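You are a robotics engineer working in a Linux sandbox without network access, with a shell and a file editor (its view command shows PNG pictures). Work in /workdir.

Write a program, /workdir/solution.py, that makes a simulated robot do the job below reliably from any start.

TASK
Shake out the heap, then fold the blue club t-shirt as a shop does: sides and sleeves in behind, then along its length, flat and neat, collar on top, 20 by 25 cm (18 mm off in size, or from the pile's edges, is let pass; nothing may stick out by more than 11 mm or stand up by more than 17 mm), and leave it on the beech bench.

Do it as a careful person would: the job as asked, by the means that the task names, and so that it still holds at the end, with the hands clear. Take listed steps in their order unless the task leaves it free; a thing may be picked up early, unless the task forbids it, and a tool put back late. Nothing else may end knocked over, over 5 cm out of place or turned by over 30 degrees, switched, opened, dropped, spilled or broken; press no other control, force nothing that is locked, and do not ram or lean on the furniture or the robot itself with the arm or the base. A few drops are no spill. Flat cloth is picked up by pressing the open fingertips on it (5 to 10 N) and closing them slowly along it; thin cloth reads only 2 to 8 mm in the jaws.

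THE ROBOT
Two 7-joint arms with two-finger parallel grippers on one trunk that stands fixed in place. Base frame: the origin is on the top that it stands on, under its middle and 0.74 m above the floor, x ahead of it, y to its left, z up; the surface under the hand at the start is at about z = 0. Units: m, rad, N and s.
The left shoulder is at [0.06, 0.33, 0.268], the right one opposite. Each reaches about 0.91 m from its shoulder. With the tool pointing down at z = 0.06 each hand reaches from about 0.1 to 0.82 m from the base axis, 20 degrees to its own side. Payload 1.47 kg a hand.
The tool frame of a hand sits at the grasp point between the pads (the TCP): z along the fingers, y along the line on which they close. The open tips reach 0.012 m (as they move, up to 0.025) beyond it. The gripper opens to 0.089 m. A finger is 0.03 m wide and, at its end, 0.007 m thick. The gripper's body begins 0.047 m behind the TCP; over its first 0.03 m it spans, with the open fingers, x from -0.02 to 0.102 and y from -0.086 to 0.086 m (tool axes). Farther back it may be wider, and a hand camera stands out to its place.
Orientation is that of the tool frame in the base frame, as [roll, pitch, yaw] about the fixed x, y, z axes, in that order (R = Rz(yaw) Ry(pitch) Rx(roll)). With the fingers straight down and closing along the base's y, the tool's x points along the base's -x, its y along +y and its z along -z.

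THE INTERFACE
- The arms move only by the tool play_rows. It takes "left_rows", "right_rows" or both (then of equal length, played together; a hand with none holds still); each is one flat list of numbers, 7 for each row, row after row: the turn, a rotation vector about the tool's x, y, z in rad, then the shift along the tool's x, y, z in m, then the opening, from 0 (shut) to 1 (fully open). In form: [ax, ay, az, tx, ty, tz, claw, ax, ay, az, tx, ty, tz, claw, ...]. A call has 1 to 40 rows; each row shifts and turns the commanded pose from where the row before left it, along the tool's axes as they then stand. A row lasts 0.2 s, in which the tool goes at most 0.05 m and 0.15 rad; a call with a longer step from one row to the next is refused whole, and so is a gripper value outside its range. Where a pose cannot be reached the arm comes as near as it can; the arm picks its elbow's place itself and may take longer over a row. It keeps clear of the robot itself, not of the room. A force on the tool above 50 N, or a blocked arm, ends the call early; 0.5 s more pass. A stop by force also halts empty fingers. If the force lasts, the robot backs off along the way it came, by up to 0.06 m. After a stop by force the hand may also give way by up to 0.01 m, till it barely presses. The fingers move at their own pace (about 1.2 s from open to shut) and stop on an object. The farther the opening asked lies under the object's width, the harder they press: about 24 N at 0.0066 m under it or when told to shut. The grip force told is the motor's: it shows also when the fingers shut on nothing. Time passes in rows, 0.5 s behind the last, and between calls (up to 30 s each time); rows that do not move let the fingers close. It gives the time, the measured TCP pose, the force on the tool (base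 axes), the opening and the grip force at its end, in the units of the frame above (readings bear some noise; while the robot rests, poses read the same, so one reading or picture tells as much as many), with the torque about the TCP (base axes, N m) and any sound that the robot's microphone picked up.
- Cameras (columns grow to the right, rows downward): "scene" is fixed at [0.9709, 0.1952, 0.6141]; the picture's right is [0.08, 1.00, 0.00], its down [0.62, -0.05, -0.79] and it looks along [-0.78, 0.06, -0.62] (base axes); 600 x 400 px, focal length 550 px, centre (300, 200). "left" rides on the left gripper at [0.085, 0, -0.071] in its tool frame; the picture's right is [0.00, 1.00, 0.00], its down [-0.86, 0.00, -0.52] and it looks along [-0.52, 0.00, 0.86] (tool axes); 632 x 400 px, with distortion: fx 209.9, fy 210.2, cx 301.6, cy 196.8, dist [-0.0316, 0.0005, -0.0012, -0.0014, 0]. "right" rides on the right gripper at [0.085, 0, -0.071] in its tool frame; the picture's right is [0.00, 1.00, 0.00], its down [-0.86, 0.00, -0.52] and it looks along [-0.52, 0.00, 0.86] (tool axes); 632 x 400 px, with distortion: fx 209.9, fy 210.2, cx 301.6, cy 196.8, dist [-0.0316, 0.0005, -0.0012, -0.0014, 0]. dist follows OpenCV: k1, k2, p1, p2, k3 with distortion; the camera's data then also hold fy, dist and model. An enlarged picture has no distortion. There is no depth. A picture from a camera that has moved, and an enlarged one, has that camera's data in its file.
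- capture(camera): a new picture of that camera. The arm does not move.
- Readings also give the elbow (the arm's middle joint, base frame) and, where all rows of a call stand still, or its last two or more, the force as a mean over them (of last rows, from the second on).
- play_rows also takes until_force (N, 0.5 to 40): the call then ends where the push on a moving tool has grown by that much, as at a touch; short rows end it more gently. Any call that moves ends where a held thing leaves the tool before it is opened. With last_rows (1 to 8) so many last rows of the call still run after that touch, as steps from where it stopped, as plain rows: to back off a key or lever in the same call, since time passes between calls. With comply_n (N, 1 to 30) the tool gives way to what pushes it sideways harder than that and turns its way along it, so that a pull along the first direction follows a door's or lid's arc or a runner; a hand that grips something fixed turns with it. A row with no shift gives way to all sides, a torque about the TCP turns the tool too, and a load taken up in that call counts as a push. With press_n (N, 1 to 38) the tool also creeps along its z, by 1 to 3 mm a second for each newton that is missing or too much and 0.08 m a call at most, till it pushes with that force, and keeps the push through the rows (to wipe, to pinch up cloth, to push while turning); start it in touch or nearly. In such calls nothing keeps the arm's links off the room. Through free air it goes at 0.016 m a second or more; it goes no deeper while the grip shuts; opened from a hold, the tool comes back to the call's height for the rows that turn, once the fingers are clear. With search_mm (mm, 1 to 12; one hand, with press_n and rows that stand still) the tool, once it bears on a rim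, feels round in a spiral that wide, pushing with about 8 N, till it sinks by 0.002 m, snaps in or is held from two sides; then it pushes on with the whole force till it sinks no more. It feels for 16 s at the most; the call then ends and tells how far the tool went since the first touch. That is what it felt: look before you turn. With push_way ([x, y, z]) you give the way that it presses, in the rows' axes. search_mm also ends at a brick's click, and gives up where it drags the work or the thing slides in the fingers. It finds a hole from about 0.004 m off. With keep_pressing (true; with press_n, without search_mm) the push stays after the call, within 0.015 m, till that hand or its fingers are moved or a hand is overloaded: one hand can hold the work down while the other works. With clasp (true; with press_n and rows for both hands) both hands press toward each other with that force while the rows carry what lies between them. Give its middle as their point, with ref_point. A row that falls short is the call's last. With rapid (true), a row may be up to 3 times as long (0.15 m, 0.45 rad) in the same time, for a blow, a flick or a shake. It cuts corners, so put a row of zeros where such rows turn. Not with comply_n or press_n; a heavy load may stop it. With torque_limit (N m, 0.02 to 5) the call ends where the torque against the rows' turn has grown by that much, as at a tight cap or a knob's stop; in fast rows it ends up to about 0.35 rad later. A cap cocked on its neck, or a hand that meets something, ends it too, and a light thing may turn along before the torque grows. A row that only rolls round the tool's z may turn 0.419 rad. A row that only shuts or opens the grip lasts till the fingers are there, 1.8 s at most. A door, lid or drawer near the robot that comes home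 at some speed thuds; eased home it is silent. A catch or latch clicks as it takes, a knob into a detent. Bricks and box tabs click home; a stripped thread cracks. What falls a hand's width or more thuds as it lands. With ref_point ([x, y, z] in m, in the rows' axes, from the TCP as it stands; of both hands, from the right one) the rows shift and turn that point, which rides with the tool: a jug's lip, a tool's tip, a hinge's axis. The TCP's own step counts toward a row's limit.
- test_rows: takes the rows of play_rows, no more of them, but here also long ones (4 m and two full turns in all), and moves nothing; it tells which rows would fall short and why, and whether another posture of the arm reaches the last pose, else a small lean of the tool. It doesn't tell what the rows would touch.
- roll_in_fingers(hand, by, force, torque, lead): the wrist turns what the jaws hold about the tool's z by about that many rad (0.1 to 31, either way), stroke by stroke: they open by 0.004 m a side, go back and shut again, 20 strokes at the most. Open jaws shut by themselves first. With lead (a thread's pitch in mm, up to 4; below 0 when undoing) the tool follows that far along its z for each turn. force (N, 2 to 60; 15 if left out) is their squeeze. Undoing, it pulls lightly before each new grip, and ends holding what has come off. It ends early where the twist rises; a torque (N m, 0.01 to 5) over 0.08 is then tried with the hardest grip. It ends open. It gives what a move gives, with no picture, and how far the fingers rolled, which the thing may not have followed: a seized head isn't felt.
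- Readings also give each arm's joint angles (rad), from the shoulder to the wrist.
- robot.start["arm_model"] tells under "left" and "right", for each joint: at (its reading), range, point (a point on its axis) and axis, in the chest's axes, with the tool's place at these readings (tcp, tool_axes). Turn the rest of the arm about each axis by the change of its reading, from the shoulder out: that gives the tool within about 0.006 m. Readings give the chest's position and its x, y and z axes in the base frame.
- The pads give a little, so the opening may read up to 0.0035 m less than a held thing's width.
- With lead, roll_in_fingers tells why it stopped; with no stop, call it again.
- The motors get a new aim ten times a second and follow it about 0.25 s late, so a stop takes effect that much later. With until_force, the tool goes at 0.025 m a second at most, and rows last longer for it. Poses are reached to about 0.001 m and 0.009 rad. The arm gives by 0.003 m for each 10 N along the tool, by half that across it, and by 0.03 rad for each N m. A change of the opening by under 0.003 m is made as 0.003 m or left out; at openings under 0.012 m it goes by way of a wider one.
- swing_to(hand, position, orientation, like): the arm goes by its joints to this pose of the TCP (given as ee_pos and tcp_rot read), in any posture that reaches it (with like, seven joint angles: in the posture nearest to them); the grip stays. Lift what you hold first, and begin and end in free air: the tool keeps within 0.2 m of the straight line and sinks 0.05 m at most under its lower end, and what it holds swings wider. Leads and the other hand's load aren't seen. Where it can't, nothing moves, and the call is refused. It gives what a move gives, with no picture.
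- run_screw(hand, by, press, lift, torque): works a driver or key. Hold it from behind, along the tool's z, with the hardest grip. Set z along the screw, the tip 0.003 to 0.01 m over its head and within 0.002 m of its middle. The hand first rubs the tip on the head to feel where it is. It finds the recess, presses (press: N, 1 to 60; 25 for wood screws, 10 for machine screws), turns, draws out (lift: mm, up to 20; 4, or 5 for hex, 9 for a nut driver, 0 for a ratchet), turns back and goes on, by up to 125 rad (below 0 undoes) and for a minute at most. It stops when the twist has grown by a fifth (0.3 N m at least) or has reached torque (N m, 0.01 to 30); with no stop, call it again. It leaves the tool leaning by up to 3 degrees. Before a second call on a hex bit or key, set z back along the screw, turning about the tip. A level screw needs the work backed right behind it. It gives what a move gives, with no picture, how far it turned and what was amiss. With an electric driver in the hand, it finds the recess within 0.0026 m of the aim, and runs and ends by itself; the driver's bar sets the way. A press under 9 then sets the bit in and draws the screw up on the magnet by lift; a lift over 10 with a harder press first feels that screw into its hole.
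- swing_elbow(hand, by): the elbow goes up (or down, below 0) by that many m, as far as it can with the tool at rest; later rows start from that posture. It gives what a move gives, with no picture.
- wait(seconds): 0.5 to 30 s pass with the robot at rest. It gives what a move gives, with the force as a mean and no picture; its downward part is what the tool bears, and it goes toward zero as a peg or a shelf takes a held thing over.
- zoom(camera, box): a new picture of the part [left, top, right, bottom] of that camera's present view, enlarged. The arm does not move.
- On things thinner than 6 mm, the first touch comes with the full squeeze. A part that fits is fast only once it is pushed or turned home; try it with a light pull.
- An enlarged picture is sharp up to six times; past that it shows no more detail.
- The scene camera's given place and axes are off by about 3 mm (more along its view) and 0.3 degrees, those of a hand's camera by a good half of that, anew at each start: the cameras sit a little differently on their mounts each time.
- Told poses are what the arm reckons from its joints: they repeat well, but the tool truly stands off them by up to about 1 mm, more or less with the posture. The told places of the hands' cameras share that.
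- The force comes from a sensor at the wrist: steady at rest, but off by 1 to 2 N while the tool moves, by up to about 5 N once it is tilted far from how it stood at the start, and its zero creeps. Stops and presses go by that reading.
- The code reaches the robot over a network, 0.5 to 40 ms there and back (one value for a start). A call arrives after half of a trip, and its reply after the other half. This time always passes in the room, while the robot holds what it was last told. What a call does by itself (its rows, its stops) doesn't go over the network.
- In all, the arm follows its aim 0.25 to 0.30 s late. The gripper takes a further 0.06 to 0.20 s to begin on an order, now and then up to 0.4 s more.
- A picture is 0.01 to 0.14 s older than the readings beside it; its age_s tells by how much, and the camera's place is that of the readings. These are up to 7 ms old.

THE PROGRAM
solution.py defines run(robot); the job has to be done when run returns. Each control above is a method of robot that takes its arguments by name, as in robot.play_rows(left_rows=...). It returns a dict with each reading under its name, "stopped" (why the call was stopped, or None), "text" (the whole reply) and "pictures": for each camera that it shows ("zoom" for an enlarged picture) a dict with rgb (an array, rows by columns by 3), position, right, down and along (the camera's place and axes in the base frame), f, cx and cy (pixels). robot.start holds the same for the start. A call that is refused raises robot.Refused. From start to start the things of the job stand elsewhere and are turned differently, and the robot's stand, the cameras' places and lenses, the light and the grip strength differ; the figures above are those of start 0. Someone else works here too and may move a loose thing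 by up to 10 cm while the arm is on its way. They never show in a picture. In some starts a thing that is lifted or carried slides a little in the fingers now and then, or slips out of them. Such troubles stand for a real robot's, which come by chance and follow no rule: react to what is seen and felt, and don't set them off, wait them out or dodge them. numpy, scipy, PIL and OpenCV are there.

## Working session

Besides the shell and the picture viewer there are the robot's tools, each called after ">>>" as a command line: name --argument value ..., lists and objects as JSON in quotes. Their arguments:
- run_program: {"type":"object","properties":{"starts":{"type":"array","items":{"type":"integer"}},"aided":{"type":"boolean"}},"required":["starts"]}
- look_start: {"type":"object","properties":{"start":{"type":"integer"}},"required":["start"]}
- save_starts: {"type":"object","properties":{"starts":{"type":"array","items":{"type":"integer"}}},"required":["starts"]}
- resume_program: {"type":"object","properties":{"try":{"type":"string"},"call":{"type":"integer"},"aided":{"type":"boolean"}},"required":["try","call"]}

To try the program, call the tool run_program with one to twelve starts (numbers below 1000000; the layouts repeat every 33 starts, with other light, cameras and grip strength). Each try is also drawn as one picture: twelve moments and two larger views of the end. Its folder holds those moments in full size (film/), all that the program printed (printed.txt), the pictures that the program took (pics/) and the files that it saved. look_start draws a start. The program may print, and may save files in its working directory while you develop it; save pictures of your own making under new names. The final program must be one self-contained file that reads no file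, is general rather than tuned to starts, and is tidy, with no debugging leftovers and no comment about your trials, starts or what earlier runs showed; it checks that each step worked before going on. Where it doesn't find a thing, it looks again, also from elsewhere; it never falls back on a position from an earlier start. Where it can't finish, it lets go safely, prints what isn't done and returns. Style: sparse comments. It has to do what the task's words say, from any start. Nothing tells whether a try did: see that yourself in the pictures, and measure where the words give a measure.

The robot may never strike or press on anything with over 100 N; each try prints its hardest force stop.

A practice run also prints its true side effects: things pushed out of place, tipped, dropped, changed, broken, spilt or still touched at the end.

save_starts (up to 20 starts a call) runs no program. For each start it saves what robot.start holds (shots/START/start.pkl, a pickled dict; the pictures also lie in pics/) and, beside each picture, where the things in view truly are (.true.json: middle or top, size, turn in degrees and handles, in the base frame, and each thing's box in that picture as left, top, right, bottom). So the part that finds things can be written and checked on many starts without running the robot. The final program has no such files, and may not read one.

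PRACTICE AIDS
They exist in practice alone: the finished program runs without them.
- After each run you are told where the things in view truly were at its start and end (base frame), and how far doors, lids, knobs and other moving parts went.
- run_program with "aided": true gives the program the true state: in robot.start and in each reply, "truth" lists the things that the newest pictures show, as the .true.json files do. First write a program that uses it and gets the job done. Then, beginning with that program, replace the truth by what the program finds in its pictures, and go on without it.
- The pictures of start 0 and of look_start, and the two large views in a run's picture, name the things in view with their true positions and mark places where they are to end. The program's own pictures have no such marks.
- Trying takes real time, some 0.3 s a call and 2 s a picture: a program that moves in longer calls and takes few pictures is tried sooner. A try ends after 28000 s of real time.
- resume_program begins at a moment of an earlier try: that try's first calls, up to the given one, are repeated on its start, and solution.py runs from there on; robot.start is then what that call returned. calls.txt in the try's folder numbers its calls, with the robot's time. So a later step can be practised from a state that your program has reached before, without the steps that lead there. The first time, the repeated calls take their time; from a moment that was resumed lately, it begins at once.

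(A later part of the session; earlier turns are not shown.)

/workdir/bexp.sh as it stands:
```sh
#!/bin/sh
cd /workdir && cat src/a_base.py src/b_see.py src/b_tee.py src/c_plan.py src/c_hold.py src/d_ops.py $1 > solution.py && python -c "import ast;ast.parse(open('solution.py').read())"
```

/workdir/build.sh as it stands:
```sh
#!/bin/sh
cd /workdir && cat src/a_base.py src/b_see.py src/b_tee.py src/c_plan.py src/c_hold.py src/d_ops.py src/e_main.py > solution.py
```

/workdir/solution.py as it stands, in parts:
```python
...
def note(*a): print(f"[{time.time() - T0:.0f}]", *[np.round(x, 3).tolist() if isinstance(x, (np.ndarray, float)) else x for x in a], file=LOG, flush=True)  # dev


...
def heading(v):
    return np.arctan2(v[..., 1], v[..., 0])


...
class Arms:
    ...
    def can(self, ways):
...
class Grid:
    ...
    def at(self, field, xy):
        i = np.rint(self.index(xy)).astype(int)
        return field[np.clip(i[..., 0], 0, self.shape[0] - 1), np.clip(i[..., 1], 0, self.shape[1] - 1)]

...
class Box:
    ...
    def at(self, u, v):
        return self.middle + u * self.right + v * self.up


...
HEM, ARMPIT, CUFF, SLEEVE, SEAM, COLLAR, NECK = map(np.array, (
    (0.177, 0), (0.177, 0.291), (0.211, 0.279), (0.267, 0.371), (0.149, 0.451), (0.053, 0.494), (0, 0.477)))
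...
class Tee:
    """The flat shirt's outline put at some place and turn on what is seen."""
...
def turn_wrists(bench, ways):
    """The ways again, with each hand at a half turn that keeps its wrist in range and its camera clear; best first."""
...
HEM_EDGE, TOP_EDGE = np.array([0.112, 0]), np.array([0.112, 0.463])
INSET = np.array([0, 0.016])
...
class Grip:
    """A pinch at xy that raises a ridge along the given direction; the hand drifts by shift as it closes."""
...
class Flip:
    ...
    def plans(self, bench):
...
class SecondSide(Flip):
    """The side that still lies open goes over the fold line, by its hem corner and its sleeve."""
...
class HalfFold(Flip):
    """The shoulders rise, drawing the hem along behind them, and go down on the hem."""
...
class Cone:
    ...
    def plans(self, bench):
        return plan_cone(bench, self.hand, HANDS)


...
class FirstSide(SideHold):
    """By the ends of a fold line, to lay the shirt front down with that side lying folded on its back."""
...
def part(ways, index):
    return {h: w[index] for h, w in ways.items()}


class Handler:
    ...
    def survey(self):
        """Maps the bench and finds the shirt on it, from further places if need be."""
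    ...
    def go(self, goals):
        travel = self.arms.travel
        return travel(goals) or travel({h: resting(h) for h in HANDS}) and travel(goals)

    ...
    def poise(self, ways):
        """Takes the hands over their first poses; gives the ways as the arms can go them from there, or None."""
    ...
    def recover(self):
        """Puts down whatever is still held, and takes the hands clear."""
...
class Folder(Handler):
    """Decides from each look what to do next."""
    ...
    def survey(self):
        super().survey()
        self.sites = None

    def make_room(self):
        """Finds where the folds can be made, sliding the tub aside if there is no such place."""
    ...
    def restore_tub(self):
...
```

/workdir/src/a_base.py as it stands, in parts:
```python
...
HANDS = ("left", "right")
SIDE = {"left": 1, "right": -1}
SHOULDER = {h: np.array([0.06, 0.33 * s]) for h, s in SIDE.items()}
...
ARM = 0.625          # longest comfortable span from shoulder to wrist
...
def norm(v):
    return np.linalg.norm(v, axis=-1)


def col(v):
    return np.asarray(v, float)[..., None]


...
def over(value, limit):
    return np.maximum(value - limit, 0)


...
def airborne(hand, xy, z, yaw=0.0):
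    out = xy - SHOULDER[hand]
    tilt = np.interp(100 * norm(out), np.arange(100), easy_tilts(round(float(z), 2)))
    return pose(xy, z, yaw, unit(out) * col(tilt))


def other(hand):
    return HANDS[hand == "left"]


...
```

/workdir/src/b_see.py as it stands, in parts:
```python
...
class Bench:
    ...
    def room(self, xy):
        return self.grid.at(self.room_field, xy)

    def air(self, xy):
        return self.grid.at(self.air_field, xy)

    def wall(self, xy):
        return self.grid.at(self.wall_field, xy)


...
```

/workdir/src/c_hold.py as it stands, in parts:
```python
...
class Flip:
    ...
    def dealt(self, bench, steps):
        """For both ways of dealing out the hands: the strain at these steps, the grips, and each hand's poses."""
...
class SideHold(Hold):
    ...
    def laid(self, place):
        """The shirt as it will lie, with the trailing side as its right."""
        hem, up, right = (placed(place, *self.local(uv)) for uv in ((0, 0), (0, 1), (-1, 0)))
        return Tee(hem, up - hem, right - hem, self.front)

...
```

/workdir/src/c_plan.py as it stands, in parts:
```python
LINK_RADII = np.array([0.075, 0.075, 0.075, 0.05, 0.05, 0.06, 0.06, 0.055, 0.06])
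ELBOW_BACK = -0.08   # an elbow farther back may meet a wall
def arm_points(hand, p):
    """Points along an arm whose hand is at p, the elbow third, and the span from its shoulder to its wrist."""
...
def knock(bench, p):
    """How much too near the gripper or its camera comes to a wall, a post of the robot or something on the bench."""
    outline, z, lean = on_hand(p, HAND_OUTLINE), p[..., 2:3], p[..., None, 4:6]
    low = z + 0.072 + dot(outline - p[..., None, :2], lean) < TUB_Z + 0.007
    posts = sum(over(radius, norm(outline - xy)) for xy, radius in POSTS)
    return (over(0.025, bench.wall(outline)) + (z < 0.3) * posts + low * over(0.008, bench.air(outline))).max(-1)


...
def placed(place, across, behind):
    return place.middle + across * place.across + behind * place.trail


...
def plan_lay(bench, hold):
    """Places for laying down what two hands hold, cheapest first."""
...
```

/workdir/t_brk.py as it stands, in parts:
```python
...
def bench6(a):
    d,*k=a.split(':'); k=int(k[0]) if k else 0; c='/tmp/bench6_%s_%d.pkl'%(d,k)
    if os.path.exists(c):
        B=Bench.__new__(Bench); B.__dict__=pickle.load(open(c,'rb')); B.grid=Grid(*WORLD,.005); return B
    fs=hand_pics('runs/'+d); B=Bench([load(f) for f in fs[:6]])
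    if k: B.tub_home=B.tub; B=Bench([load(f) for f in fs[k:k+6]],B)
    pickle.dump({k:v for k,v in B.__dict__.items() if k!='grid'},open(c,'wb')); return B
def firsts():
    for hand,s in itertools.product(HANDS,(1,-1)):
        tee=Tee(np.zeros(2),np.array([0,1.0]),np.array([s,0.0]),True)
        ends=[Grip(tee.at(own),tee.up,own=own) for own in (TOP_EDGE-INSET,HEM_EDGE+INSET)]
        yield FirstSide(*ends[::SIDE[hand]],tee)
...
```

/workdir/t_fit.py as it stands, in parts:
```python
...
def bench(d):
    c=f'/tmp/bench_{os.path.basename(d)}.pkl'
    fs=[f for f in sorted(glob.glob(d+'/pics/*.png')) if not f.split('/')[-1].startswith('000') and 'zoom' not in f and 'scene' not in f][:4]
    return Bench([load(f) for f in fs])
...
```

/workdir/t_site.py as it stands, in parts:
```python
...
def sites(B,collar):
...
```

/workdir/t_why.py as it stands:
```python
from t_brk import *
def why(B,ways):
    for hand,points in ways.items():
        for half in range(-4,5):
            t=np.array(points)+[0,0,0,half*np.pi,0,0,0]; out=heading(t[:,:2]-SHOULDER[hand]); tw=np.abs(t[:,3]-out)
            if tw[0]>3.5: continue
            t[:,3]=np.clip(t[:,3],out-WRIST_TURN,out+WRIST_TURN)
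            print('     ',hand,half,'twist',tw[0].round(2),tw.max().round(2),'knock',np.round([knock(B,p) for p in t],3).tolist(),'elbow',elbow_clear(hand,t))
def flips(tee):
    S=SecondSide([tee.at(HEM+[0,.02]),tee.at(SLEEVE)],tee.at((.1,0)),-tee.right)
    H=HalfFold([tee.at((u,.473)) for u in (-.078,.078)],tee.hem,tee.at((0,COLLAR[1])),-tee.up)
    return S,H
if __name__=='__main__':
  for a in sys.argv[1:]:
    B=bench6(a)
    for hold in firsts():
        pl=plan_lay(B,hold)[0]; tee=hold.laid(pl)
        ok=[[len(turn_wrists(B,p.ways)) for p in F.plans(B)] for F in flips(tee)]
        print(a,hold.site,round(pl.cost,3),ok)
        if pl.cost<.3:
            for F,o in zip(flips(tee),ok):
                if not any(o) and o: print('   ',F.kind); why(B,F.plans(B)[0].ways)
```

View /workdir/pics/m.png

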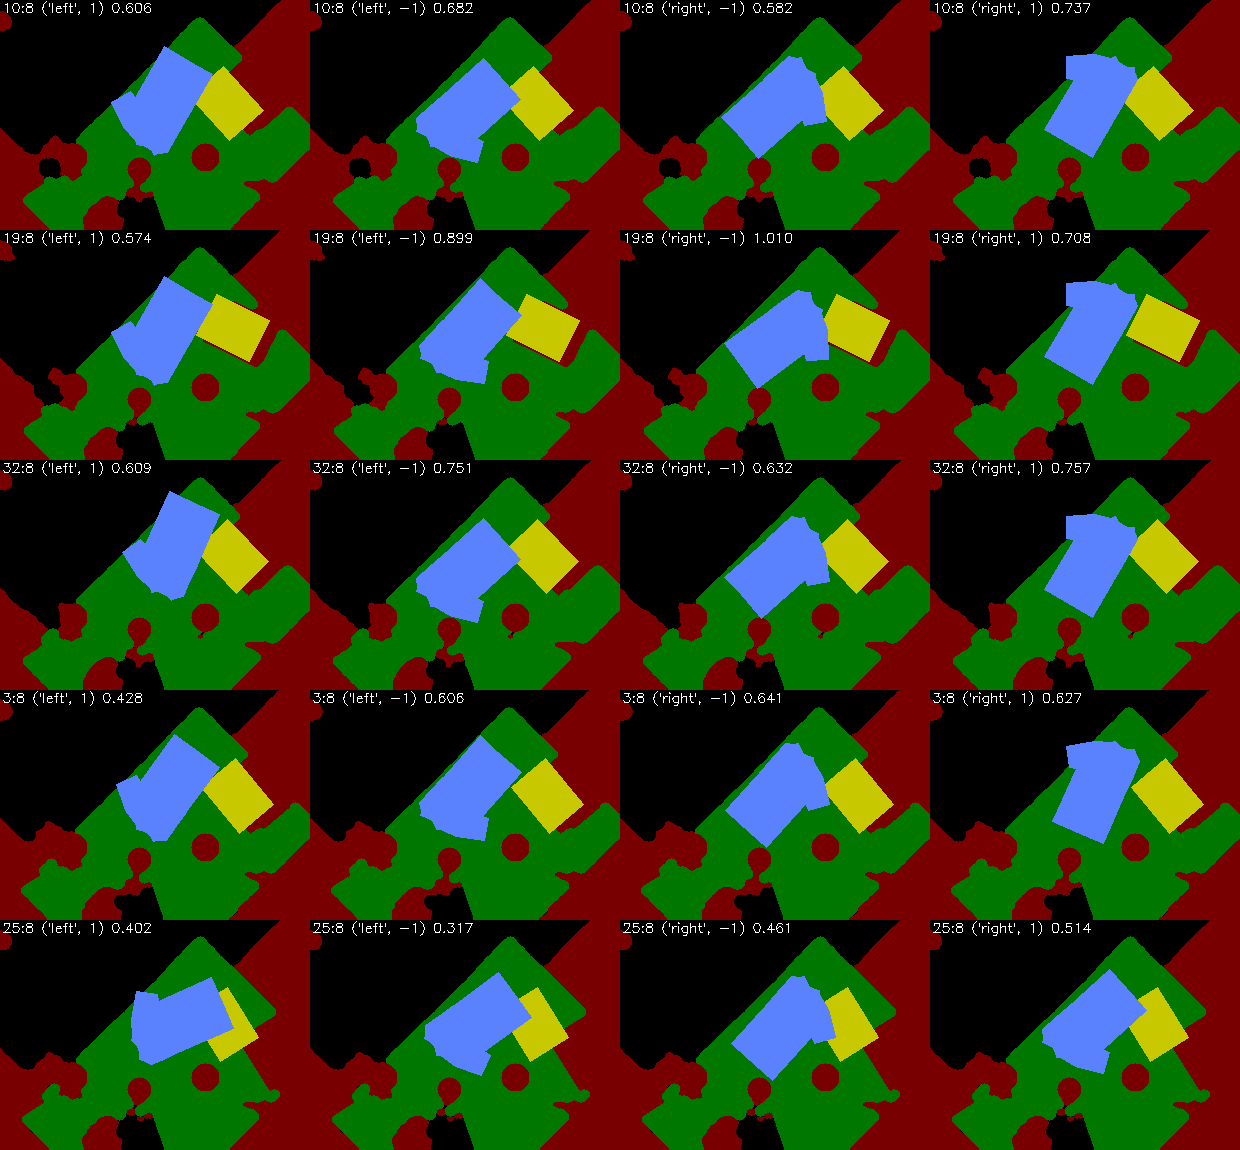

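```bash
cd /workdir && cat > t_terms.py <<'EOF'
from t_why import *
def terms(bench,poses):
    out=[];arms=[]
    for hand,p in poses.items():
        points,span=arm_points(hand,p); xy,flat=p[:2],points[:,:2]; arms.append(points)
        d=dict(far=1.5*over(span,ARM),near=.4*over(.275,span)+over(.2,span),trunk=over(.12,norm(flat).min()),osh=over(.21,norm(flat-SHOULDER[other(hand)]).min()),sh=2*over(.17,norm(xy-SHOULDER[hand])),wall=over(.12,bench.wall(xy)),elb=3*over(ELBOW_BACK+.02,flat[2,0]),air=(p[2]<.06)*2*over(.08,bench.air(xy-.09*p[4:6])),room=(p[2]<.06)*2*over(.035,bench.room(xy)),knock=knock(bench,p))
        out.append(f"{hand[0]}{np.round(p[:3],2).tolist()} "+' '.join(f'{k}={float(v):.3f}' for k,v in d.items() if v>.004))
    gap=(norm(arms[0][:,None]-arms[1][None])-LINK_RADII-col(LINK_RADII)).min()
    return ' | '.join(out)+f' gap {gap:.3f}'
if __name__=='__main__':
  for a in sys.argv[1:]:
    B=bench6(a); print(a,'tub',B.tub[0].round(2),B.tub_home and B.tub_home[0].round(2))
    for cost,pl,hold in sorted(((pl.cost,pl,hold) for hold in firsts() for pl in plan_lay(B,hold)[:1]),key=lambda x:x[0])[:2]:
        tee=hold.laid(pl); print(' ',hold.site,round(cost,3))
        for b,z in hold.path: print('     p',terms(B,{h:airborne(h,placed(pl,SIDE[h]*hold.span/2,b),z) for h in HANDS}))
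        for F in flips(tee):
            P=min(F.dealt(B,F.telling),key=lambda p:p.cost)
            for i in range(len(F.telling)): print('    ',F.kind,terms(B,{h:w[i] for h,w in P.ways.items()}))
EOF
timeout 560 python t_terms.py 014_start10:8 014_start19:8 014_start32:8 014_start3:8 014_start25:8 | cut -c1-220; grep -h -E "slide|SITES|TUB" runs/015_start{2,3,10,26}/log.txt | cut -c1-200
```

```text
014_start10:8 tub [ 0.36 -0.54] [ 0.33 -0.43]
  ('right', -1) 0.582
     p l[-0.06, -0.12, 0.39] trunk=0.067 | r[0.23, -0.44, 0.39]  gap 0.053
     p l[0.07, -0.0, 0.24] trunk=0.046 knock=0.008 | r[0.36, -0.32, 0.24]  gap 0.197
     p l[0.24, 0.15, 0.04]  | r[0.53, -0.17, 0.04]  gap 0.205
     p l[0.27, 0.18, 0.01] near=0.005 room=0.034 | r[0.56, -0.15, 0.01]  gap 0.218
     second l[0.09, 0.0, 0.01] trunk=0.005 air=0.050 room=0.019 knock=0.015 | r[0.25, -0.32, 0.01] near=0.029 air=0.004 knock=0.050 gap 0.157
     second l[0.19, 0.1, 0.01]  | r[0.5, -0.1, 0.02]  gap 0.100
     half l[0.55, -0.16, 0.01]  | r[0.44, -0.27, 0.01]  gap 0.036
     half l[0.54, -0.15, 0.23] far=0.034 | r[0.43, -0.25, 0.23]  gap 0.036
     half l[0.31, 0.11, 0.02]  | r[0.19, 0.0, 0.02]  gap 0.056
  ('left', 1) 0.606
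     p l[0.31, 0.25, 0.39]  | r[0.69, 0.03, 0.39]  gap 0.202
     p l[0.23, 0.1, 0.24]  | r[0.6, -0.12, 0.24]  gap 0.176
     p l[0.11, -0.1, 0.04] trunk=0.014 | r[0.49, -0.31, 0.04]  gap 0.103
     p l[0.09, -0.13, 0.01] trunk=0.036 osh=0.009 | r[0.47, -0.35, 0.01] air=0.061 knock=0.029 gap 0.080
     second l[0.33, 0.13, 0.01] room=0.048 | r[0.59, -0.13, 0.01] room=0.056 gap 0.167
     second l[0.17, -0.16, 0.02] osh=0.006 | r[0.52, -0.25, 0.01]  gap 0.050
     half l[0.17, 0.02, 0.01] near=0.030 | r[0.1, -0.11, 0.01] near=0.010 gap 0.032
     half l[0.19, 0.01, 0.23]  | r[0.11, -0.12, 0.23]  gap 0.036
     half l[0.49, -0.16, 0.02]  | r[0.41, -0.3, 0.02]  gap 0.032
014_start19:8 tub [ 0.33 -0.5 ] [ 0.36 -0.46]
  ('left', 1) 0.574
     p l[0.31, 0.25, 0.39]  | r[0.69, 0.03, 0.39]  gap 0.202
     p l[0.23, 0.1, 0.24]  | r[0.6, -0.12, 0.24]  gap 0.176
     p l[0.11, -0.1, 0.04] trunk=0.014 | r[0.49, -0.31, 0.04]  gap 0.103
     p l[0.09, -0.13, 0.01] trunk=0.036 osh=0.009 | r[0.47, -0.35, 0.01] air=0.071 knock=0.042 gap 0.080
     second l[0.33, 0.13, 0.01] room=0.048 | r[0.59, -0.13, 0.01] room=0.056 gap 0.167
     second l[0.17, -0.16, 0.02] osh=0.006 | r[0.52, -0.25, 0.01]  gap 0.050
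     half l[0.17, 0.02, 0.01] near=0.030 | r[0.1, -0.11, 0.01] near=0.010 gap 0.032
     half l[0.19, 0.01, 0.23]  | r[0.11, -0.12, 0.23]  gap 0.036
     half l[0.49, -0.16, 0.02]  | r[0.41, -0.3, 0.02]  gap 0.036
  ('right', 1) 0.708
     p l[0.31, 0.26, 0.39]  | r[0.69, 0.05, 0.39]  gap 0.204
     p l[0.23, 0.11, 0.24]  | r[0.6, -0.1, 0.24]  gap 0.175
     p l[0.11, -0.08, 0.04] trunk=0.016 | r[0.49, -0.3, 0.04]  gap 0.116
     p l[0.09, -0.12, 0.01] trunk=0.032 | r[0.47, -0.33, 0.01] air=0.043 knock=0.029 gap 0.093
     second l[0.22, 0.1, 0.01]  | r[0.57, 0.0, 0.01] room=0.219 gap 0.072
     second l[0.15, -0.03, 0.01] knock=0.048 | r[0.41, -0.28, 0.02]  gap 0.183
     half l[0.56, -0.19, 0.01]  | r[0.48, -0.32, 0.01] knock=0.057 gap 0.075
     half l[0.55, -0.18, 0.23] far=0.024 | r[0.47, -0.31, 0.23]  gap 0.075
     half l[0.25, -0.01, 0.02]  | r[0.17, -0.14, 0.02] near=0.008 gap 0.032
014_start32:8 tub [ 0.36 -0.52] [ 0.37 -0.46]
  ('left', 1) 0.609
     p l[0.35, 0.19, 0.39]  | r[0.75, 0.02, 0.39]  gap 0.214
     p l[0.28, 0.03, 0.24]  | r[0.67, -0.15, 0.24]  gap 0.170
     p l[0.19, -0.18, 0.04] osh=0.009 | r[0.58, -0.35, 0.04]  gap 0.039
     p l[0.17, -0.21, 0.01] osh=0.047 | r[0.57, -0.39, 0.01] wall=0.008 gap 0.014
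     second l[0.38, 0.07, 0.01] room=0.048 | r[0.67, -0.16, 0.01] room=0.134 gap 0.189
     second l[0.25, -0.23, 0.02]  | r[0.61, -0.29, 0.01]  gap 0.022
     half l[0.24, -0.05, 0.01]  | r[0.17, -0.19, 0.01] near=0.026 gap 0.032
     half l[0.25, -0.06, 0.23]  | r[0.19, -0.2, 0.23]  gap 0.032
     half l[0.57, -0.2, 0.02]  | r[0.5, -0.34, 0.02]  gap 0.075
  ('right', -1) 0.632
     p l[-0.06, -0.13, 0.39] trunk=0.081 | r[0.23, -0.46, 0.39]  gap 0.036
     p l[0.07, -0.02, 0.24] trunk=0.044 knock=0.014 | r[0.36, -0.34, 0.24]  gap 0.183
     p l[0.24, 0.13, 0.04]  | r[0.53, -0.19, 0.04]  gap 0.214
     p l[0.27, 0.16, 0.01] near=0.005 room=0.020 | r[0.56, -0.16, 0.01]  gap 0.223
     second l[0.09, -0.01, 0.01] air=0.043 room=0.016 knock=0.014 | r[0.25, -0.33, 0.01] near=0.028 air=0.047 knock=0.072 gap 0.144
     second l[0.19, 0.09, 0.01]  | r[0.5, -0.11, 0.02]  gap 0.098
     half l[0.55, -0.18, 0.01] far=0.013 | r[0.44, -0.28, 0.01]  gap 0.036
     half l[0.54, -0.16, 0.23] far=0.049 | r[0.43, -0.27, 0.23]  gap 0.036
     half l[0.31, 0.09, 0.02]  | r[0.19, -0.01, 0.02]  gap 0.036
014_start3:8 tub [ 0.32 -0.55] [ 0.32 -0.49]
  ('left', 1) 0.428
     p l[0.36, 0.23, 0.39]  | r[0.71, -0.02, 0.39]  gap 0.251
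     p l[0.26, 0.09, 0.24]  | r[0.61, -0.17, 0.24]  gap 0.216
     p l[0.13, -0.1, 0.04]  | r[0.48, -0.35, 0.04]  gap 0.110
     p l[0.11, -0.13, 0.01] trunk=0.027 | r[0.45, -0.38, 0.01] air=0.043 knock=0.019 gap 0.087
     second l[0.37, 0.1, 0.01] room=0.084 | r[0.6, -0.18, 0.01]  gap 0.220
     second l[0.18, -0.16, 0.02]  | r[0.51, -0.29, 0.01]  gap 0.055
     half l[0.2, 0.01, 0.01] near=0.017 | r[0.11, -0.11, 0.01] near=0.008 gap 0.032
     half l[0.21, 0.01, 0.23]  | r[0.12, -0.12, 0.23]  gap 0.036
     half l[0.49, -0.2, 0.02]  | r[0.4, -0.32, 0.02]  gap 0.032
  ('left', -1) 0.606
     p l[-0.01, -0.18, 0.39] trunk=0.103 osh=0.048 | r[0.31, -0.47, 0.39]  gap -0.014
     p l[0.11, -0.05, 0.24] trunk=0.019 | r[0.43, -0.34, 0.24]  gap 0.154
     p l[0.26, 0.11, 0.04]  | r[0.58, -0.17, 0.04]  gap 0.220
     p l[0.28, 0.14, 0.01] near=0.004 room=0.006 | r[0.61, -0.14, 0.01] room=0.042 gap 0.227
     second l[0.11, -0.16, 0.01] osh=0.048 | r[0.43, -0.33, 0.01] air=0.011 gap 0.036
     second l[0.33, 0.08, 0.02]  | r[0.53, -0.22, 0.01]  gap 0.224
     half l[0.27, 0.14, 0.01] near=0.026 | r[0.16, 0.02, 0.01]  gap 0.036
     half l[0.28, 0.13, 0.23]  | r[0.18, 0.01, 0.23]  gap 0.036
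     half l[0.54, -0.1, 0.02] room=0.006 | r[0.43, -0.22, 0.02]  gap 0.036
014_start25:8 tub [ 0.18 -0.67] [ 0.33 -0.42]
  ('left', -1) 0.317
     p l[-0.04, -0.14, 0.39] trunk=0.092 | r[0.21, -0.49, 0.39]  gap 0.014
     p l[0.1, -0.04, 0.24] trunk=0.019 | r[0.36, -0.39, 0.24]  gap 0.160
     p l[0.29, 0.09, 0.04]  | r[0.54, -0.26, 0.04]  gap 0.267
     p l[0.32, 0.11, 0.01] near=0.004 room=0.013 | r[0.57, -0.23, 0.01]  gap 0.280
     second l[0.09, -0.15, 0.01] trunk=0.042 osh=0.026 knock=0.019 | r[0.37, -0.38, 0.01]  gap 0.072
     second l[0.35, 0.04, 0.02]  | r[0.48, -0.29, 0.01]  gap 0.229
     half l[0.18, 0.02, 0.01]  | r[0.3, 0.11, 0.01]  gap 0.038
     half l[0.18, 0.01, 0.23]  | r[0.31, 0.1, 0.23]  gap 0.003
     half l[0.39, -0.27, 0.02]  | r[0.51, -0.18, 0.02]  gap 0.015
  ('left', 1) 0.402
     p l[0.54, 0.12, 0.39]  | r[0.71, -0.27, 0.39]  gap 0.290
     p l[0.37, 0.05, 0.24]  | r[0.55, -0.34, 0.24]  gap 0.279
     p l[0.17, -0.04, 0.04]  | r[0.34, -0.44, 0.04]  gap 0.179
     p l[0.13, -0.06, 0.01]  | r[0.31, -0.45, 0.01] near=0.004 gap 0.163
     second l[0.48, 0.01, 0.01] room=0.098 | r[0.54, -0.35, 0.01]  gap 0.236
     second l[0.18, -0.12, 0.02]  | r[0.4, -0.41, 0.01]  gap 0.112
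     half l[0.14, -0.05, 0.01]  | r[0.29, 0.02, 0.01]  gap 0.016
     half l[0.15, -0.06, 0.23]  | r[0.29, 0.0, 0.23]  gap 0.018
     half l[0.29, -0.38, 0.02] far=0.062 | r[0.43, -0.31, 0.02]  gap 0.028
[35] TUB 0.4607305 [0.224, -0.508] 64.0
[50] SITES {('left', 1): 0.136, ('left', -1): 0.276, ('right', -1): 0.523, ('right', 1): 0.295}
[50]   slide -0.509 right [0.347, -0.513, 0.061, 1.117, 0.0, 0.0, 0.6] [0.273, -0.635, 0.061, 1.117, 0.0, 0.0, 0.0]
[110] TUB 0.35578156 [0.152, -0.632] 64.0
[115] SITES {('left', 1): 0.12, ('left', -1): 0.186, ('right', -1): 0.319, ('right', 1): 0.295}
[826] TUB 0.35725296 [0.152, -0.632] 64.0
[831] SITES {('left', 1): 0.132, ('left', -1): 0.195, ('right', -1): 0.329, ('right', 1): 0.302}
[1082] TUB 0.35490757 [0.156, -0.628] 64.0
[1086] SITES {('left', 1): 0.139, ('left', -1): 0.21, ('right', -1): 0.329, ('right', 1): 0.303}
[4721] TUB 0.35503405 [0.152, -0.632] 64.0
[4726] SITES {('left', 1): 0.139, ('left', -1): 0.198, ('right', -1): 0.329, ('right', 1): 0.303}
[5027] TUB 0.34793812 [0.152, -0.632] 64.0
[5028]   slide 0.325 right [0.275, -0.637, 0.061, 1.117, 0.0, 0.0, 0.6] [0.348, -0.545, 0.061, 1.117, 0.0, 0.0, 0.0]
[5061] TUB 0.42153743 [0.228, -0.54] 64.0
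[5079] TUB 0.42527097 [0.228, -0.54] 64.0
[33] TUB 0.38249153 [0.32, -0.488] 40.0
[46] SITES {('left', 1): 0.331, ('left', -1): 0.468, ('right', -1): 0.589, ('right', 1): 0.428}
[46]   slide -0.62 right [0.433, -0.393, 0.061, 2.269, 0.0, 0.0, 0.6] [0.293, -0.595, 0.061, 2.269, 0.0, 0.0, 0.0]
[101] TUB 0.2418749 [0.188, -0.684] 40.0
[109] SITES {('left', 1): 0.128, ('left', -1): 0.182, ('right', -1): 0.32, ('right', 1): 0.298}
[149] TUB 0.2403833 [0.188, -0.684] 40.0
[156] SITES {('left', 1): 0.128, ('left', -1): 0.182, ('right', -1): 0.319, ('right', 1): 0.298}
[423] TUB 0.24538958 [0.188, -0.684] 40.0
[428] SITES {('left', 1): 0.116, ('left', -1): 0.173, ('right', -1): 0.305, ('right', 1): 0.278}
[737] TUB 0.23988163 [0.188, -0.684] 40.0
[742] SITES {('left', 1): 0.128, ('left', -1): 0.183, ('right', -1): 0.319, ('right', 1): 0.296}
[1136] TUB 0.24303636 [0.188, -0.684] 40.0
[1141] SITES {('left', 1): 0.123, ('left', -1): 0.191, ('right', -1): 0.329, ('right', 1): 0.303}
[2444] TUB 0.24170506 [0.188, -0.684] 40.0
[2449] SITES {('left', 1): 0.116, ('left', -1): 0.173, ('right', -1): 0.305, ('right', 1): 0.278}
[3052] TUB 0.24116465 [0.188, -0.684] 40.0
[3057] SITES {('left', 1): 0.152, ('left', -1): 0.221, ('right', -1): 0.372, ('right', 1): 0.315}
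[3386] TUB 0.23775186 [0.188, -0.684] 40.0
[3392] SITES {('left', 1): 0.193, ('left', -1): 0.188, ('right', -1): 0.483, ('right', 1): 0.296}
[3597] TUB 0.24233401 [0.188, -0.684] 40.0
[3602] SITES {('left', 1): 0.128, ('left', -1): 0.182, ('right', -1): 0.319, ('right', 1): 0.298}
[4814] TUB 0.23940216 [0.188, -0.684] 40.0
[4814]   slide 0.373 right [0.301, -0.589, 0.061, 2.269, 0.0, 0.0, 0.6] [0.428, -0.43, 0.061, 2.269, 0.0, 0.0, 0.0]
[4861] TUB 0.33166665 [0.32, -0.52] 40.0
[4885] TUB 0.3379568 [0.32, -0.52] 40.0
[33] TUB 0.45966846 [0.332, -0.432] 42.0
[44] SITES {('left', 1): 0.599, ('left', -1): 0.734, ('right', -1): 0.777, ('right', 1): 0.638}
[44]   slide -0.63 right [0.442, -0.333, 0.061, 2.304, 0.0, 0.0, 0.6] [0.29, -0.606, 0.061, 2.304, 0.0, 0.0, 0.0]
[102] TUB 0.24221212 [0.18, -0.7] 42.0
[110] SITES {('left', 1): 0.184, ('left', -1): 0.207, ('right', -1): 0.323, ('right', 1): 0.303}
[148] TUB 0.24427822 [0.18, -0.7] 42.0
[155] SITES {('left', 1): 0.175, ('left', -1): 0.207, ('right', -1): 0.323, ('right', 1): 0.305}
[628] TUB 0.24818473 [0.18, -0.7] 42.0
[633] SITES {('left', 1): 0.173, ('left', -1): 0.207, ('right', -1): 0.32, ('right', 1): 0.299}
[901] TUB 0.24641761 [0.18, -0.7] 42.0
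[905] SITES {('left', 1): 0.156, ('left', -1): 0.196, ('right', -1): 0.305, ('right', 1): 0.277}
[1805] TUB 0.24651681 [0.18, -0.7] 42.0
[1809] SITES {('left', 1): 0.141, ('left', -1): 0.193, ('right', -1): 0.305, ('right', 1): 0.276}
[2111] TUB 0.24805339 [0.18, -0.7] 42.0
[2116] SITES {('left', 1): 0.209, ('left', -1): 0.338, ('right', -1): 0.427, ('right', 1): 0.452}
[2659] TUB 0.24910888 [0.18, -0.7] 42.0
[2664] SITES {('left', 1): 0.226, ('left', -1): 0.305, ('right', -1): 0.357, ('right', 1): 0.324}
[2995] TUB 0.24907473 [0.18, -0.7] 42.0
[3000] SITES {('left', 1): 0.287, ('left', -1): 0.31, ('right', -1): 0.373, ('right', 1): 0.341}
[3652] TUB 0.24840689 [0.18, -0.7] 42.0
[3657] SITES {('left', 1): 0.164, ('left', -1): 0.205, ('right', -1): 0.329, ('right', 1): 0.303}
[3815] TUB 0.24773532 [0.18, -0.7] 42.0
[3820] SITES {('left', 1): 0.14, ('left', -1): 0.193, ('right', -1): 0.304, ('right', 1): 0.276}
[4026] TUB 0.24386235 [0.18, -0.7] 42.0
[4031] SITES {('left', 1): 0.178, ('left', -1): 0.228, ('right', -1): 0.412, ('right', 1): 0.297}
[4060] TUB 0.24510746 [0.18, -0.7] 42.0
[4060]   slide 0.039 right [0.29, -0.601, 0.061, 2.304, 0.0, 0.0, 0.6] [0.44, -0.336, 0.061, 2.304, 0.0, 0.0, 0.0]
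[4117] TUB 0.44488198 [0.336, -0.432] 42.0
[4140] TUB 0.44731197 [0.332, -0.436] 42.0
[32] TUB 0.39225072 [0.392, -0.432] 24.0
[45] SITES {('left', 1): 0.646, ('left', -1): 0.667, ('right', -1): 0.671, ('right', 1): 0.66}
[45]   slide -0.642 right [0.527, -0.372, 0.061, 1.99, 0.0, 0.0, 0.6] [0.315, -0.615, 0.061, 1.99, 0.0, 0.0, 0.0]
[108] TUB 0.28787428 [0.18, -0.672] 24.0
[115] SITES {('left', 1): 0.147, ('left', -1): 0.193, ('right', -1): 0.32, ('right', 1): 0.304}
[151] TUB 0.27674487 [0.18, -0.672] 24.0
[158] SITES {('left', 1): 0.147, ('left', -1): 0.188, ('right', -1): 0.32, ('right', 1): 0.304}
[405] TUB 0.28013074 [0.18, -0.672] 24.0
[410] SITES {('left', 1): 0.145, ('left', -1): 0.188, ('right', -1): 0.319, ('right', 1): 0.294}
[919] TUB 0.2871802 [0.18, -0.672] 24.0
[924] SITES {('left', 1): 0.147, ('left', -1): 0.187, ('right', -1): 0.319, ('right', 1): 0.294}
[2460] TUB 0.27840504 [0.18, -0.672] 24.0
[2465] SITES {('left', 1): 0.135, ('left', -1): 0.173, ('right', -1): 0.31, ('right', 1): 0.278}
[3575] TUB 0.29333836 [0.18, -0.672] 24.0
[3580] SITES {('left', 1): 0.135, ('left', -1): 0.173, ('right', -1): 0.31, ('right', 1): 0.279}
[4122] TUB 0.29539 [0.18, -0.672] 24.0
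[4127] SITES {('left', 1): 0.146, ('left', -1): 0.188, ('right', -1): 0.32, ('right', 1): 0.299}
[4700] TUB 0.29807422 [0.18, -0.672] 24.0
[4700]   slide 1.732 right [0.315, -0.612, 0.061, 1.99, 0.0, 0.0, 0.6] [0.405, -0.495, 0.061, 1.99, 0.0, 0.0, 0.0]
[4746] TUB 0.35078818 [0.272, -0.552] 24.0
[4769] TUB 0.3561727 [0.272, -0.552] 24.0
[4769]   slide 1.732 right [0.407, -0.492, 0.061, 1.99, 0.0, 0.0, 0.6] [0.405, -0.495, 0.061, 1.99, 0.0, 0.0, 0.0]
[4811] TUB 0.35287988 [0.276, -0.552] 24.0
[4833] TUB 0.3536204 [0.272, -0.552] 24.0
[4833]   slide 1.732 right [0.407, -0.492, 0.061, 1.99, 0.0, 0.0, 0.6] [0.405, -0.495, 0.061, 1.99, 0.0, 0.0, 0.0]
[4879] TUB 0.3574602 [0.276, -0.556] 24.0
[4902] TUB 0.3546266 [0.276, -0.556] 24.0
[4902]   slide 1.732 right [0.411, -0.496, 0.061, 1.99, 0.0, 0.0, 0.6] [0.405, -0.495, 0.061, 1.99, 0.0, 0.0, 0.0]
[4942] TUB 0.36893037 [0.272, -0.552] 24.0
```

```bash
cd /workdir && timeout 560 python t_terms.py 015_start10:8 015_start2:8 015_start26:8 015_start3:8 | cut -c1-220; timeout 300 python t_why.py 015_start10:8 015_start2:8 015_start0:8 015_start9:8 | grep -v "^  "
```

```text
015_start10:8 tub [ 0.18 -0.7 ] [ 0.33 -0.43]
  ('left', -1) 0.329
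     p l[-0.05, -0.12, 0.39] trunk=0.068 | r[0.13, -0.51, 0.39]  gap 0.039
     p l[0.12, -0.05, 0.24] trunk=0.012 | r[0.29, -0.44, 0.24]  gap 0.147
     p l[0.32, 0.05, 0.04]  | r[0.5, -0.35, 0.04]  gap 0.282
     p l[0.36, 0.06, 0.01]  | r[0.53, -0.33, 0.01]  gap 0.286
     second l[0.08, -0.15, 0.01] trunk=0.060 osh=0.008 knock=0.057 | r[0.3, -0.43, 0.01]  gap 0.132
     second l[0.37, -0.01, 0.02]  | r[0.43, -0.37, 0.01]  gap 0.230
     half l[0.2, -0.0, 0.01]  | r[0.34, 0.06, 0.01]  gap 0.018
     half l[0.2, -0.02, 0.23]  | r[0.35, 0.05, 0.23]  gap 0.023
     half l[0.34, -0.33, 0.02] far=0.029 | r[0.49, -0.27, 0.02]  gap 0.017
  ('left', 1) 0.393
     p l[0.52, 0.11, 0.39]  | r[0.7, -0.29, 0.39]  gap 0.288
     p l[0.36, 0.03, 0.24]  | r[0.53, -0.36, 0.24]  gap 0.273
     p l[0.15, -0.06, 0.04]  | r[0.33, -0.45, 0.04]  gap 0.161
     p l[0.12, -0.07, 0.01] trunk=0.013 | r[0.29, -0.47, 0.01] near=0.005 gap 0.147
     second l[0.46, -0.0, 0.01] room=0.056 | r[0.52, -0.36, 0.01]  gap 0.233
     second l[0.16, -0.14, 0.02]  | r[0.39, -0.42, 0.01]  gap 0.096
     half l[0.13, -0.06, 0.01]  | r[0.27, 0.0, 0.01]  gap 0.018
     half l[0.14, -0.07, 0.23]  | r[0.28, -0.01, 0.23]  gap 0.019
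     half l[0.28, -0.39, 0.02] far=0.069 | r[0.42, -0.33, 0.02]  gap -0.007
015_start2:8 tub [ 0.15 -0.63] [ 0.22 -0.51]
  ('left', -1) 0.296
     p l[-0.05, -0.1, 0.39] trunk=0.080 | r[0.13, -0.5, 0.39]  gap 0.048
     p l[0.12, -0.03, 0.24] trunk=0.007 | r[0.29, -0.42, 0.24]  gap 0.164
     p l[0.32, 0.06, 0.04]  | r[0.5, -0.33, 0.04]  gap 0.286
     p l[0.36, 0.08, 0.01] room=0.013 | r[0.53, -0.32, 0.01]  gap 0.289
     second l[0.08, -0.13, 0.01] trunk=0.047 osh=0.011 knock=0.056 | r[0.3, -0.42, 0.01]  gap 0.092
     second l[0.37, 0.0, 0.02]  | r[0.43, -0.36, 0.01]  gap 0.233
     half l[0.2, 0.01, 0.01]  | r[0.34, 0.08, 0.01]  gap 0.020
     half l[0.2, -0.0, 0.23]  | r[0.35, 0.06, 0.23]  gap 0.026
     half l[0.34, -0.32, 0.02] far=0.009 | r[0.49, -0.25, 0.02]  gap 0.014
  ('left', 1) 0.304
     p l[0.54, 0.12, 0.39]  | r[0.71, -0.27, 0.39]  gap 0.290
     p l[0.37, 0.05, 0.24]  | r[0.55, -0.34, 0.24]  gap 0.279
     p l[0.17, -0.04, 0.04]  | r[0.34, -0.44, 0.04]  gap 0.179
     p l[0.13, -0.06, 0.01]  | r[0.31, -0.45, 0.01] near=0.004 gap 0.163
     second l[0.48, 0.01, 0.01] room=0.092 | r[0.54, -0.35, 0.01]  gap 0.236
     second l[0.18, -0.12, 0.02]  | r[0.4, -0.41, 0.01]  gap 0.112
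     half l[0.14, -0.05, 0.01]  | r[0.29, 0.02, 0.01]  gap 0.016
     half l[0.15, -0.06, 0.23]  | r[0.29, 0.0, 0.23]  gap 0.018
     half l[0.29, -0.38, 0.02] far=0.062 | r[0.43, -0.31, 0.02]  gap 0.028
015_start26:8 tub [ 0.18 -0.67] [ 0.39 -0.43]
  ('left', -1) 0.299
     p l[-0.04, -0.14, 0.39] trunk=0.086 | r[0.17, -0.51, 0.39]  gap 0.019
     p l[0.11, -0.05, 0.24] trunk=0.019 | r[0.32, -0.42, 0.24]  gap 0.147
     p l[0.3, 0.06, 0.04]  | r[0.52, -0.31, 0.04]  gap 0.278
     p l[0.34, 0.08, 0.01]  | r[0.55, -0.29, 0.01]  gap 0.284
     second l[0.08, -0.16, 0.01] trunk=0.056 osh=0.018 knock=0.040 | r[0.33, -0.41, 0.01]  gap 0.124
     second l[0.36, 0.01, 0.02]  | r[0.46, -0.34, 0.01]  gap 0.228
     half l[0.18, 0.0, 0.01]  | r[0.32, 0.08, 0.01]  gap 0.012
     half l[0.19, -0.01, 0.23]  | r[0.33, 0.07, 0.23]  gap 0.012
     half l[0.37, -0.31, 0.02] far=0.014 | r[0.5, -0.23, 0.02]  gap 0.016
  ('left', 1) 0.33
     p l[0.54, 0.12, 0.39]  | r[0.71, -0.27, 0.39]  gap 0.290
     p l[0.37, 0.05, 0.24]  | r[0.55, -0.34, 0.24]  gap 0.279
     p l[0.17, -0.04, 0.04]  | r[0.34, -0.44, 0.04]  gap 0.179
     p l[0.13, -0.06, 0.01]  | r[0.31, -0.45, 0.01] near=0.004 air=0.019 gap 0.163
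     second l[0.48, 0.01, 0.01] room=0.098 | r[0.54, -0.35, 0.01]  gap 0.236
     second l[0.18, -0.12, 0.02]  | r[0.4, -0.41, 0.01]  gap 0.112
     half l[0.14, -0.05, 0.01]  | r[0.29, 0.02, 0.01]  gap 0.016
     half l[0.15, -0.06, 0.23]  | r[0.29, 0.0, 0.23]  gap 0.018
     half l[0.29, -0.38, 0.02] far=0.062 | r[0.43, -0.31, 0.02]  gap 0.028
015_start3:8 tub [ 0.19 -0.68] [ 0.32 -0.49]
  ('left', -1) 0.285
     p l[-0.05, -0.12, 0.39] trunk=0.068 | r[0.13, -0.51, 0.39]  gap 0.039
     p l[0.12, -0.05, 0.24] trunk=0.012 | r[0.29, -0.44, 0.24]  gap 0.147
     p l[0.32, 0.05, 0.04]  | r[0.5, -0.35, 0.04]  gap 0.282
     p l[0.36, 0.06, 0.01]  | r[0.53, -0.33, 0.01]  gap 0.286
     second l[0.08, -0.15, 0.01] trunk=0.060 osh=0.008 knock=0.057 | r[0.3, -0.43, 0.01]  gap 0.132
     second l[0.37, -0.01, 0.02]  | r[0.43, -0.37, 0.01]  gap 0.230
     half l[0.2, -0.0, 0.01]  | r[0.34, 0.06, 0.01]  gap 0.018
     half l[0.2, -0.02, 0.23]  | r[0.35, 0.05, 0.23]  gap 0.023
     half l[0.34, -0.33, 0.02] far=0.029 | r[0.49, -0.27, 0.02]  gap 0.017
  ('left', 1) 0.305
     p l[0.52, 0.12, 0.39]  | r[0.7, -0.27, 0.39]  gap 0.291
     p l[0.36, 0.05, 0.24]  | r[0.53, -0.34, 0.24]  gap 0.278
     p l[0.15, -0.04, 0.04]  | r[0.33, -0.44, 0.04]  gap 0.175
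     p l[0.12, -0.06, 0.01] trunk=0.012 air=0.017 | r[0.29, -0.45, 0.01] near=0.005 gap 0.160
     second l[0.46, 0.01, 0.01] room=0.060 | r[0.52, -0.35, 0.01]  gap 0.235
     second l[0.16, -0.12, 0.02]  | r[0.39, -0.41, 0.01]  gap 0.109
     half l[0.13, -0.05, 0.01]  | r[0.27, 0.02, 0.01]  gap 0.020
     half l[0.14, -0.06, 0.23]  | r[0.28, 0.0, 0.23]  gap 0.023
     half l[0.28, -0.38, 0.02] far=0.055 osh=0.014 | r[0.42, -0.31, 0.02]  gap 0.029
015_start10:8 ('left', 1) 0.393 [[4], [1, 0]]
015_start10:8 ('left', -1) 0.329 [[2], [1, 1]]
015_start10:8 ('right', -1) 0.461 [[2, 2], [1, 3]]
015_start10:8 ('right', 1) 0.522 [[4], [1, 1]]
015_start2:8 ('left', 1) 0.304 [[4], [1, 1]]
015_start2:8 ('left', -1) 0.296 [[2], [1, 1]]
015_start2:8 ('right', -1) 0.446 [[2, 0], [1, 3]]
015_start2:8 ('right', 1) 0.505 [[2, 1], [1]]
015_start0:8 ('left', 1) 0.514 [[2, 1], [1]]
015_start0:8 ('left', -1) 0.596 [[2], [1]]
015_start0:8 ('right', -1) 0.286 [[4], [3]]
015_start0:8 ('right', 1) 0.335 [[2], [1]]
015_start9:8 ('left', 1) 0.483 [[2, 2], [1]]
015_start9:8 ('left', -1) 0.479 [[2, 4], [1]]
015_start9:8 ('right', -1) 0.22 [[2], [3]]
015_start9:8 ('right', 1) 0.241 [[2, 2], [1]]
```

```bash
cd /workdir && cat mkexp.sh; cat > probe.sh <<'EOF'
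#!/bin/sh
# stdin = extra code that redefines run()
cd /workdir && ./build.sh && cat >> solution.py
EOF
chmod +x probe.sh; ./probe.sh <<'EOF'


def run(robot):
    F = Folder(robot); F.survey(); F.make_room(); B = F.bench
    holds = []
    for hand, s in itertools.product(HANDS, (1, -1)):
        tee = Tee(np.zeros(2), np.array([0, 1.0]), np.array([s, 0.0]), True)
        ends = [Grip(tee.at(own), tee.up, own=own) for own in (TOP_EDGE - INSET, HEM_EDGE + INSET)]
        holds.append(FirstSide(*ends[::SIDE[hand]], tee))
    for hold in sorted(holds, key=lambda h: F.sites[h.site])[:2]:
        for pl in plan_lay(B, hold)[:2]:
            try:
                tee = hold.laid(pl)
                ways = {h: [airborne(h, placed(pl, SIDE[h] * hold.span / 2, b), z, heading(pl.trail)) for b, z in hold.path] for h in HANDS}
                turned = turn_wrists(B, ways)
                first = bool(turned) and F.go(part(turned[0], 0)) and F.arms.can(turned[0])
                S = SecondSide([tee.at(HEM + [0, .02]), tee.at(SLEEVE)], tee.at((.1, 0)), -tee.right)
                H = HalfFold([tee.at((u, .473)) for u in (-.078, .078)], tee.hem, tee.at((0, COLLAR[1])), -tee.up)
                res = [[(round(float(p.cost), 2), bool(F.poise(p.ways))) for p in f.plans(B)] for f in (S, H)]
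                note("PROBE", hold.site, float(pl.cost), pl.middle, pl.trail, len(turned), first, res)
            except Trouble as t:
                note("TROUBLE", str(t)); F.recover()
    note("RESTORED", F.restore_tub())
EOF
```

```text
#!/bin/sh
cd /workdir && cat exp0.py - > exp_cur.py && ./bexp.sh exp_cur.py
```

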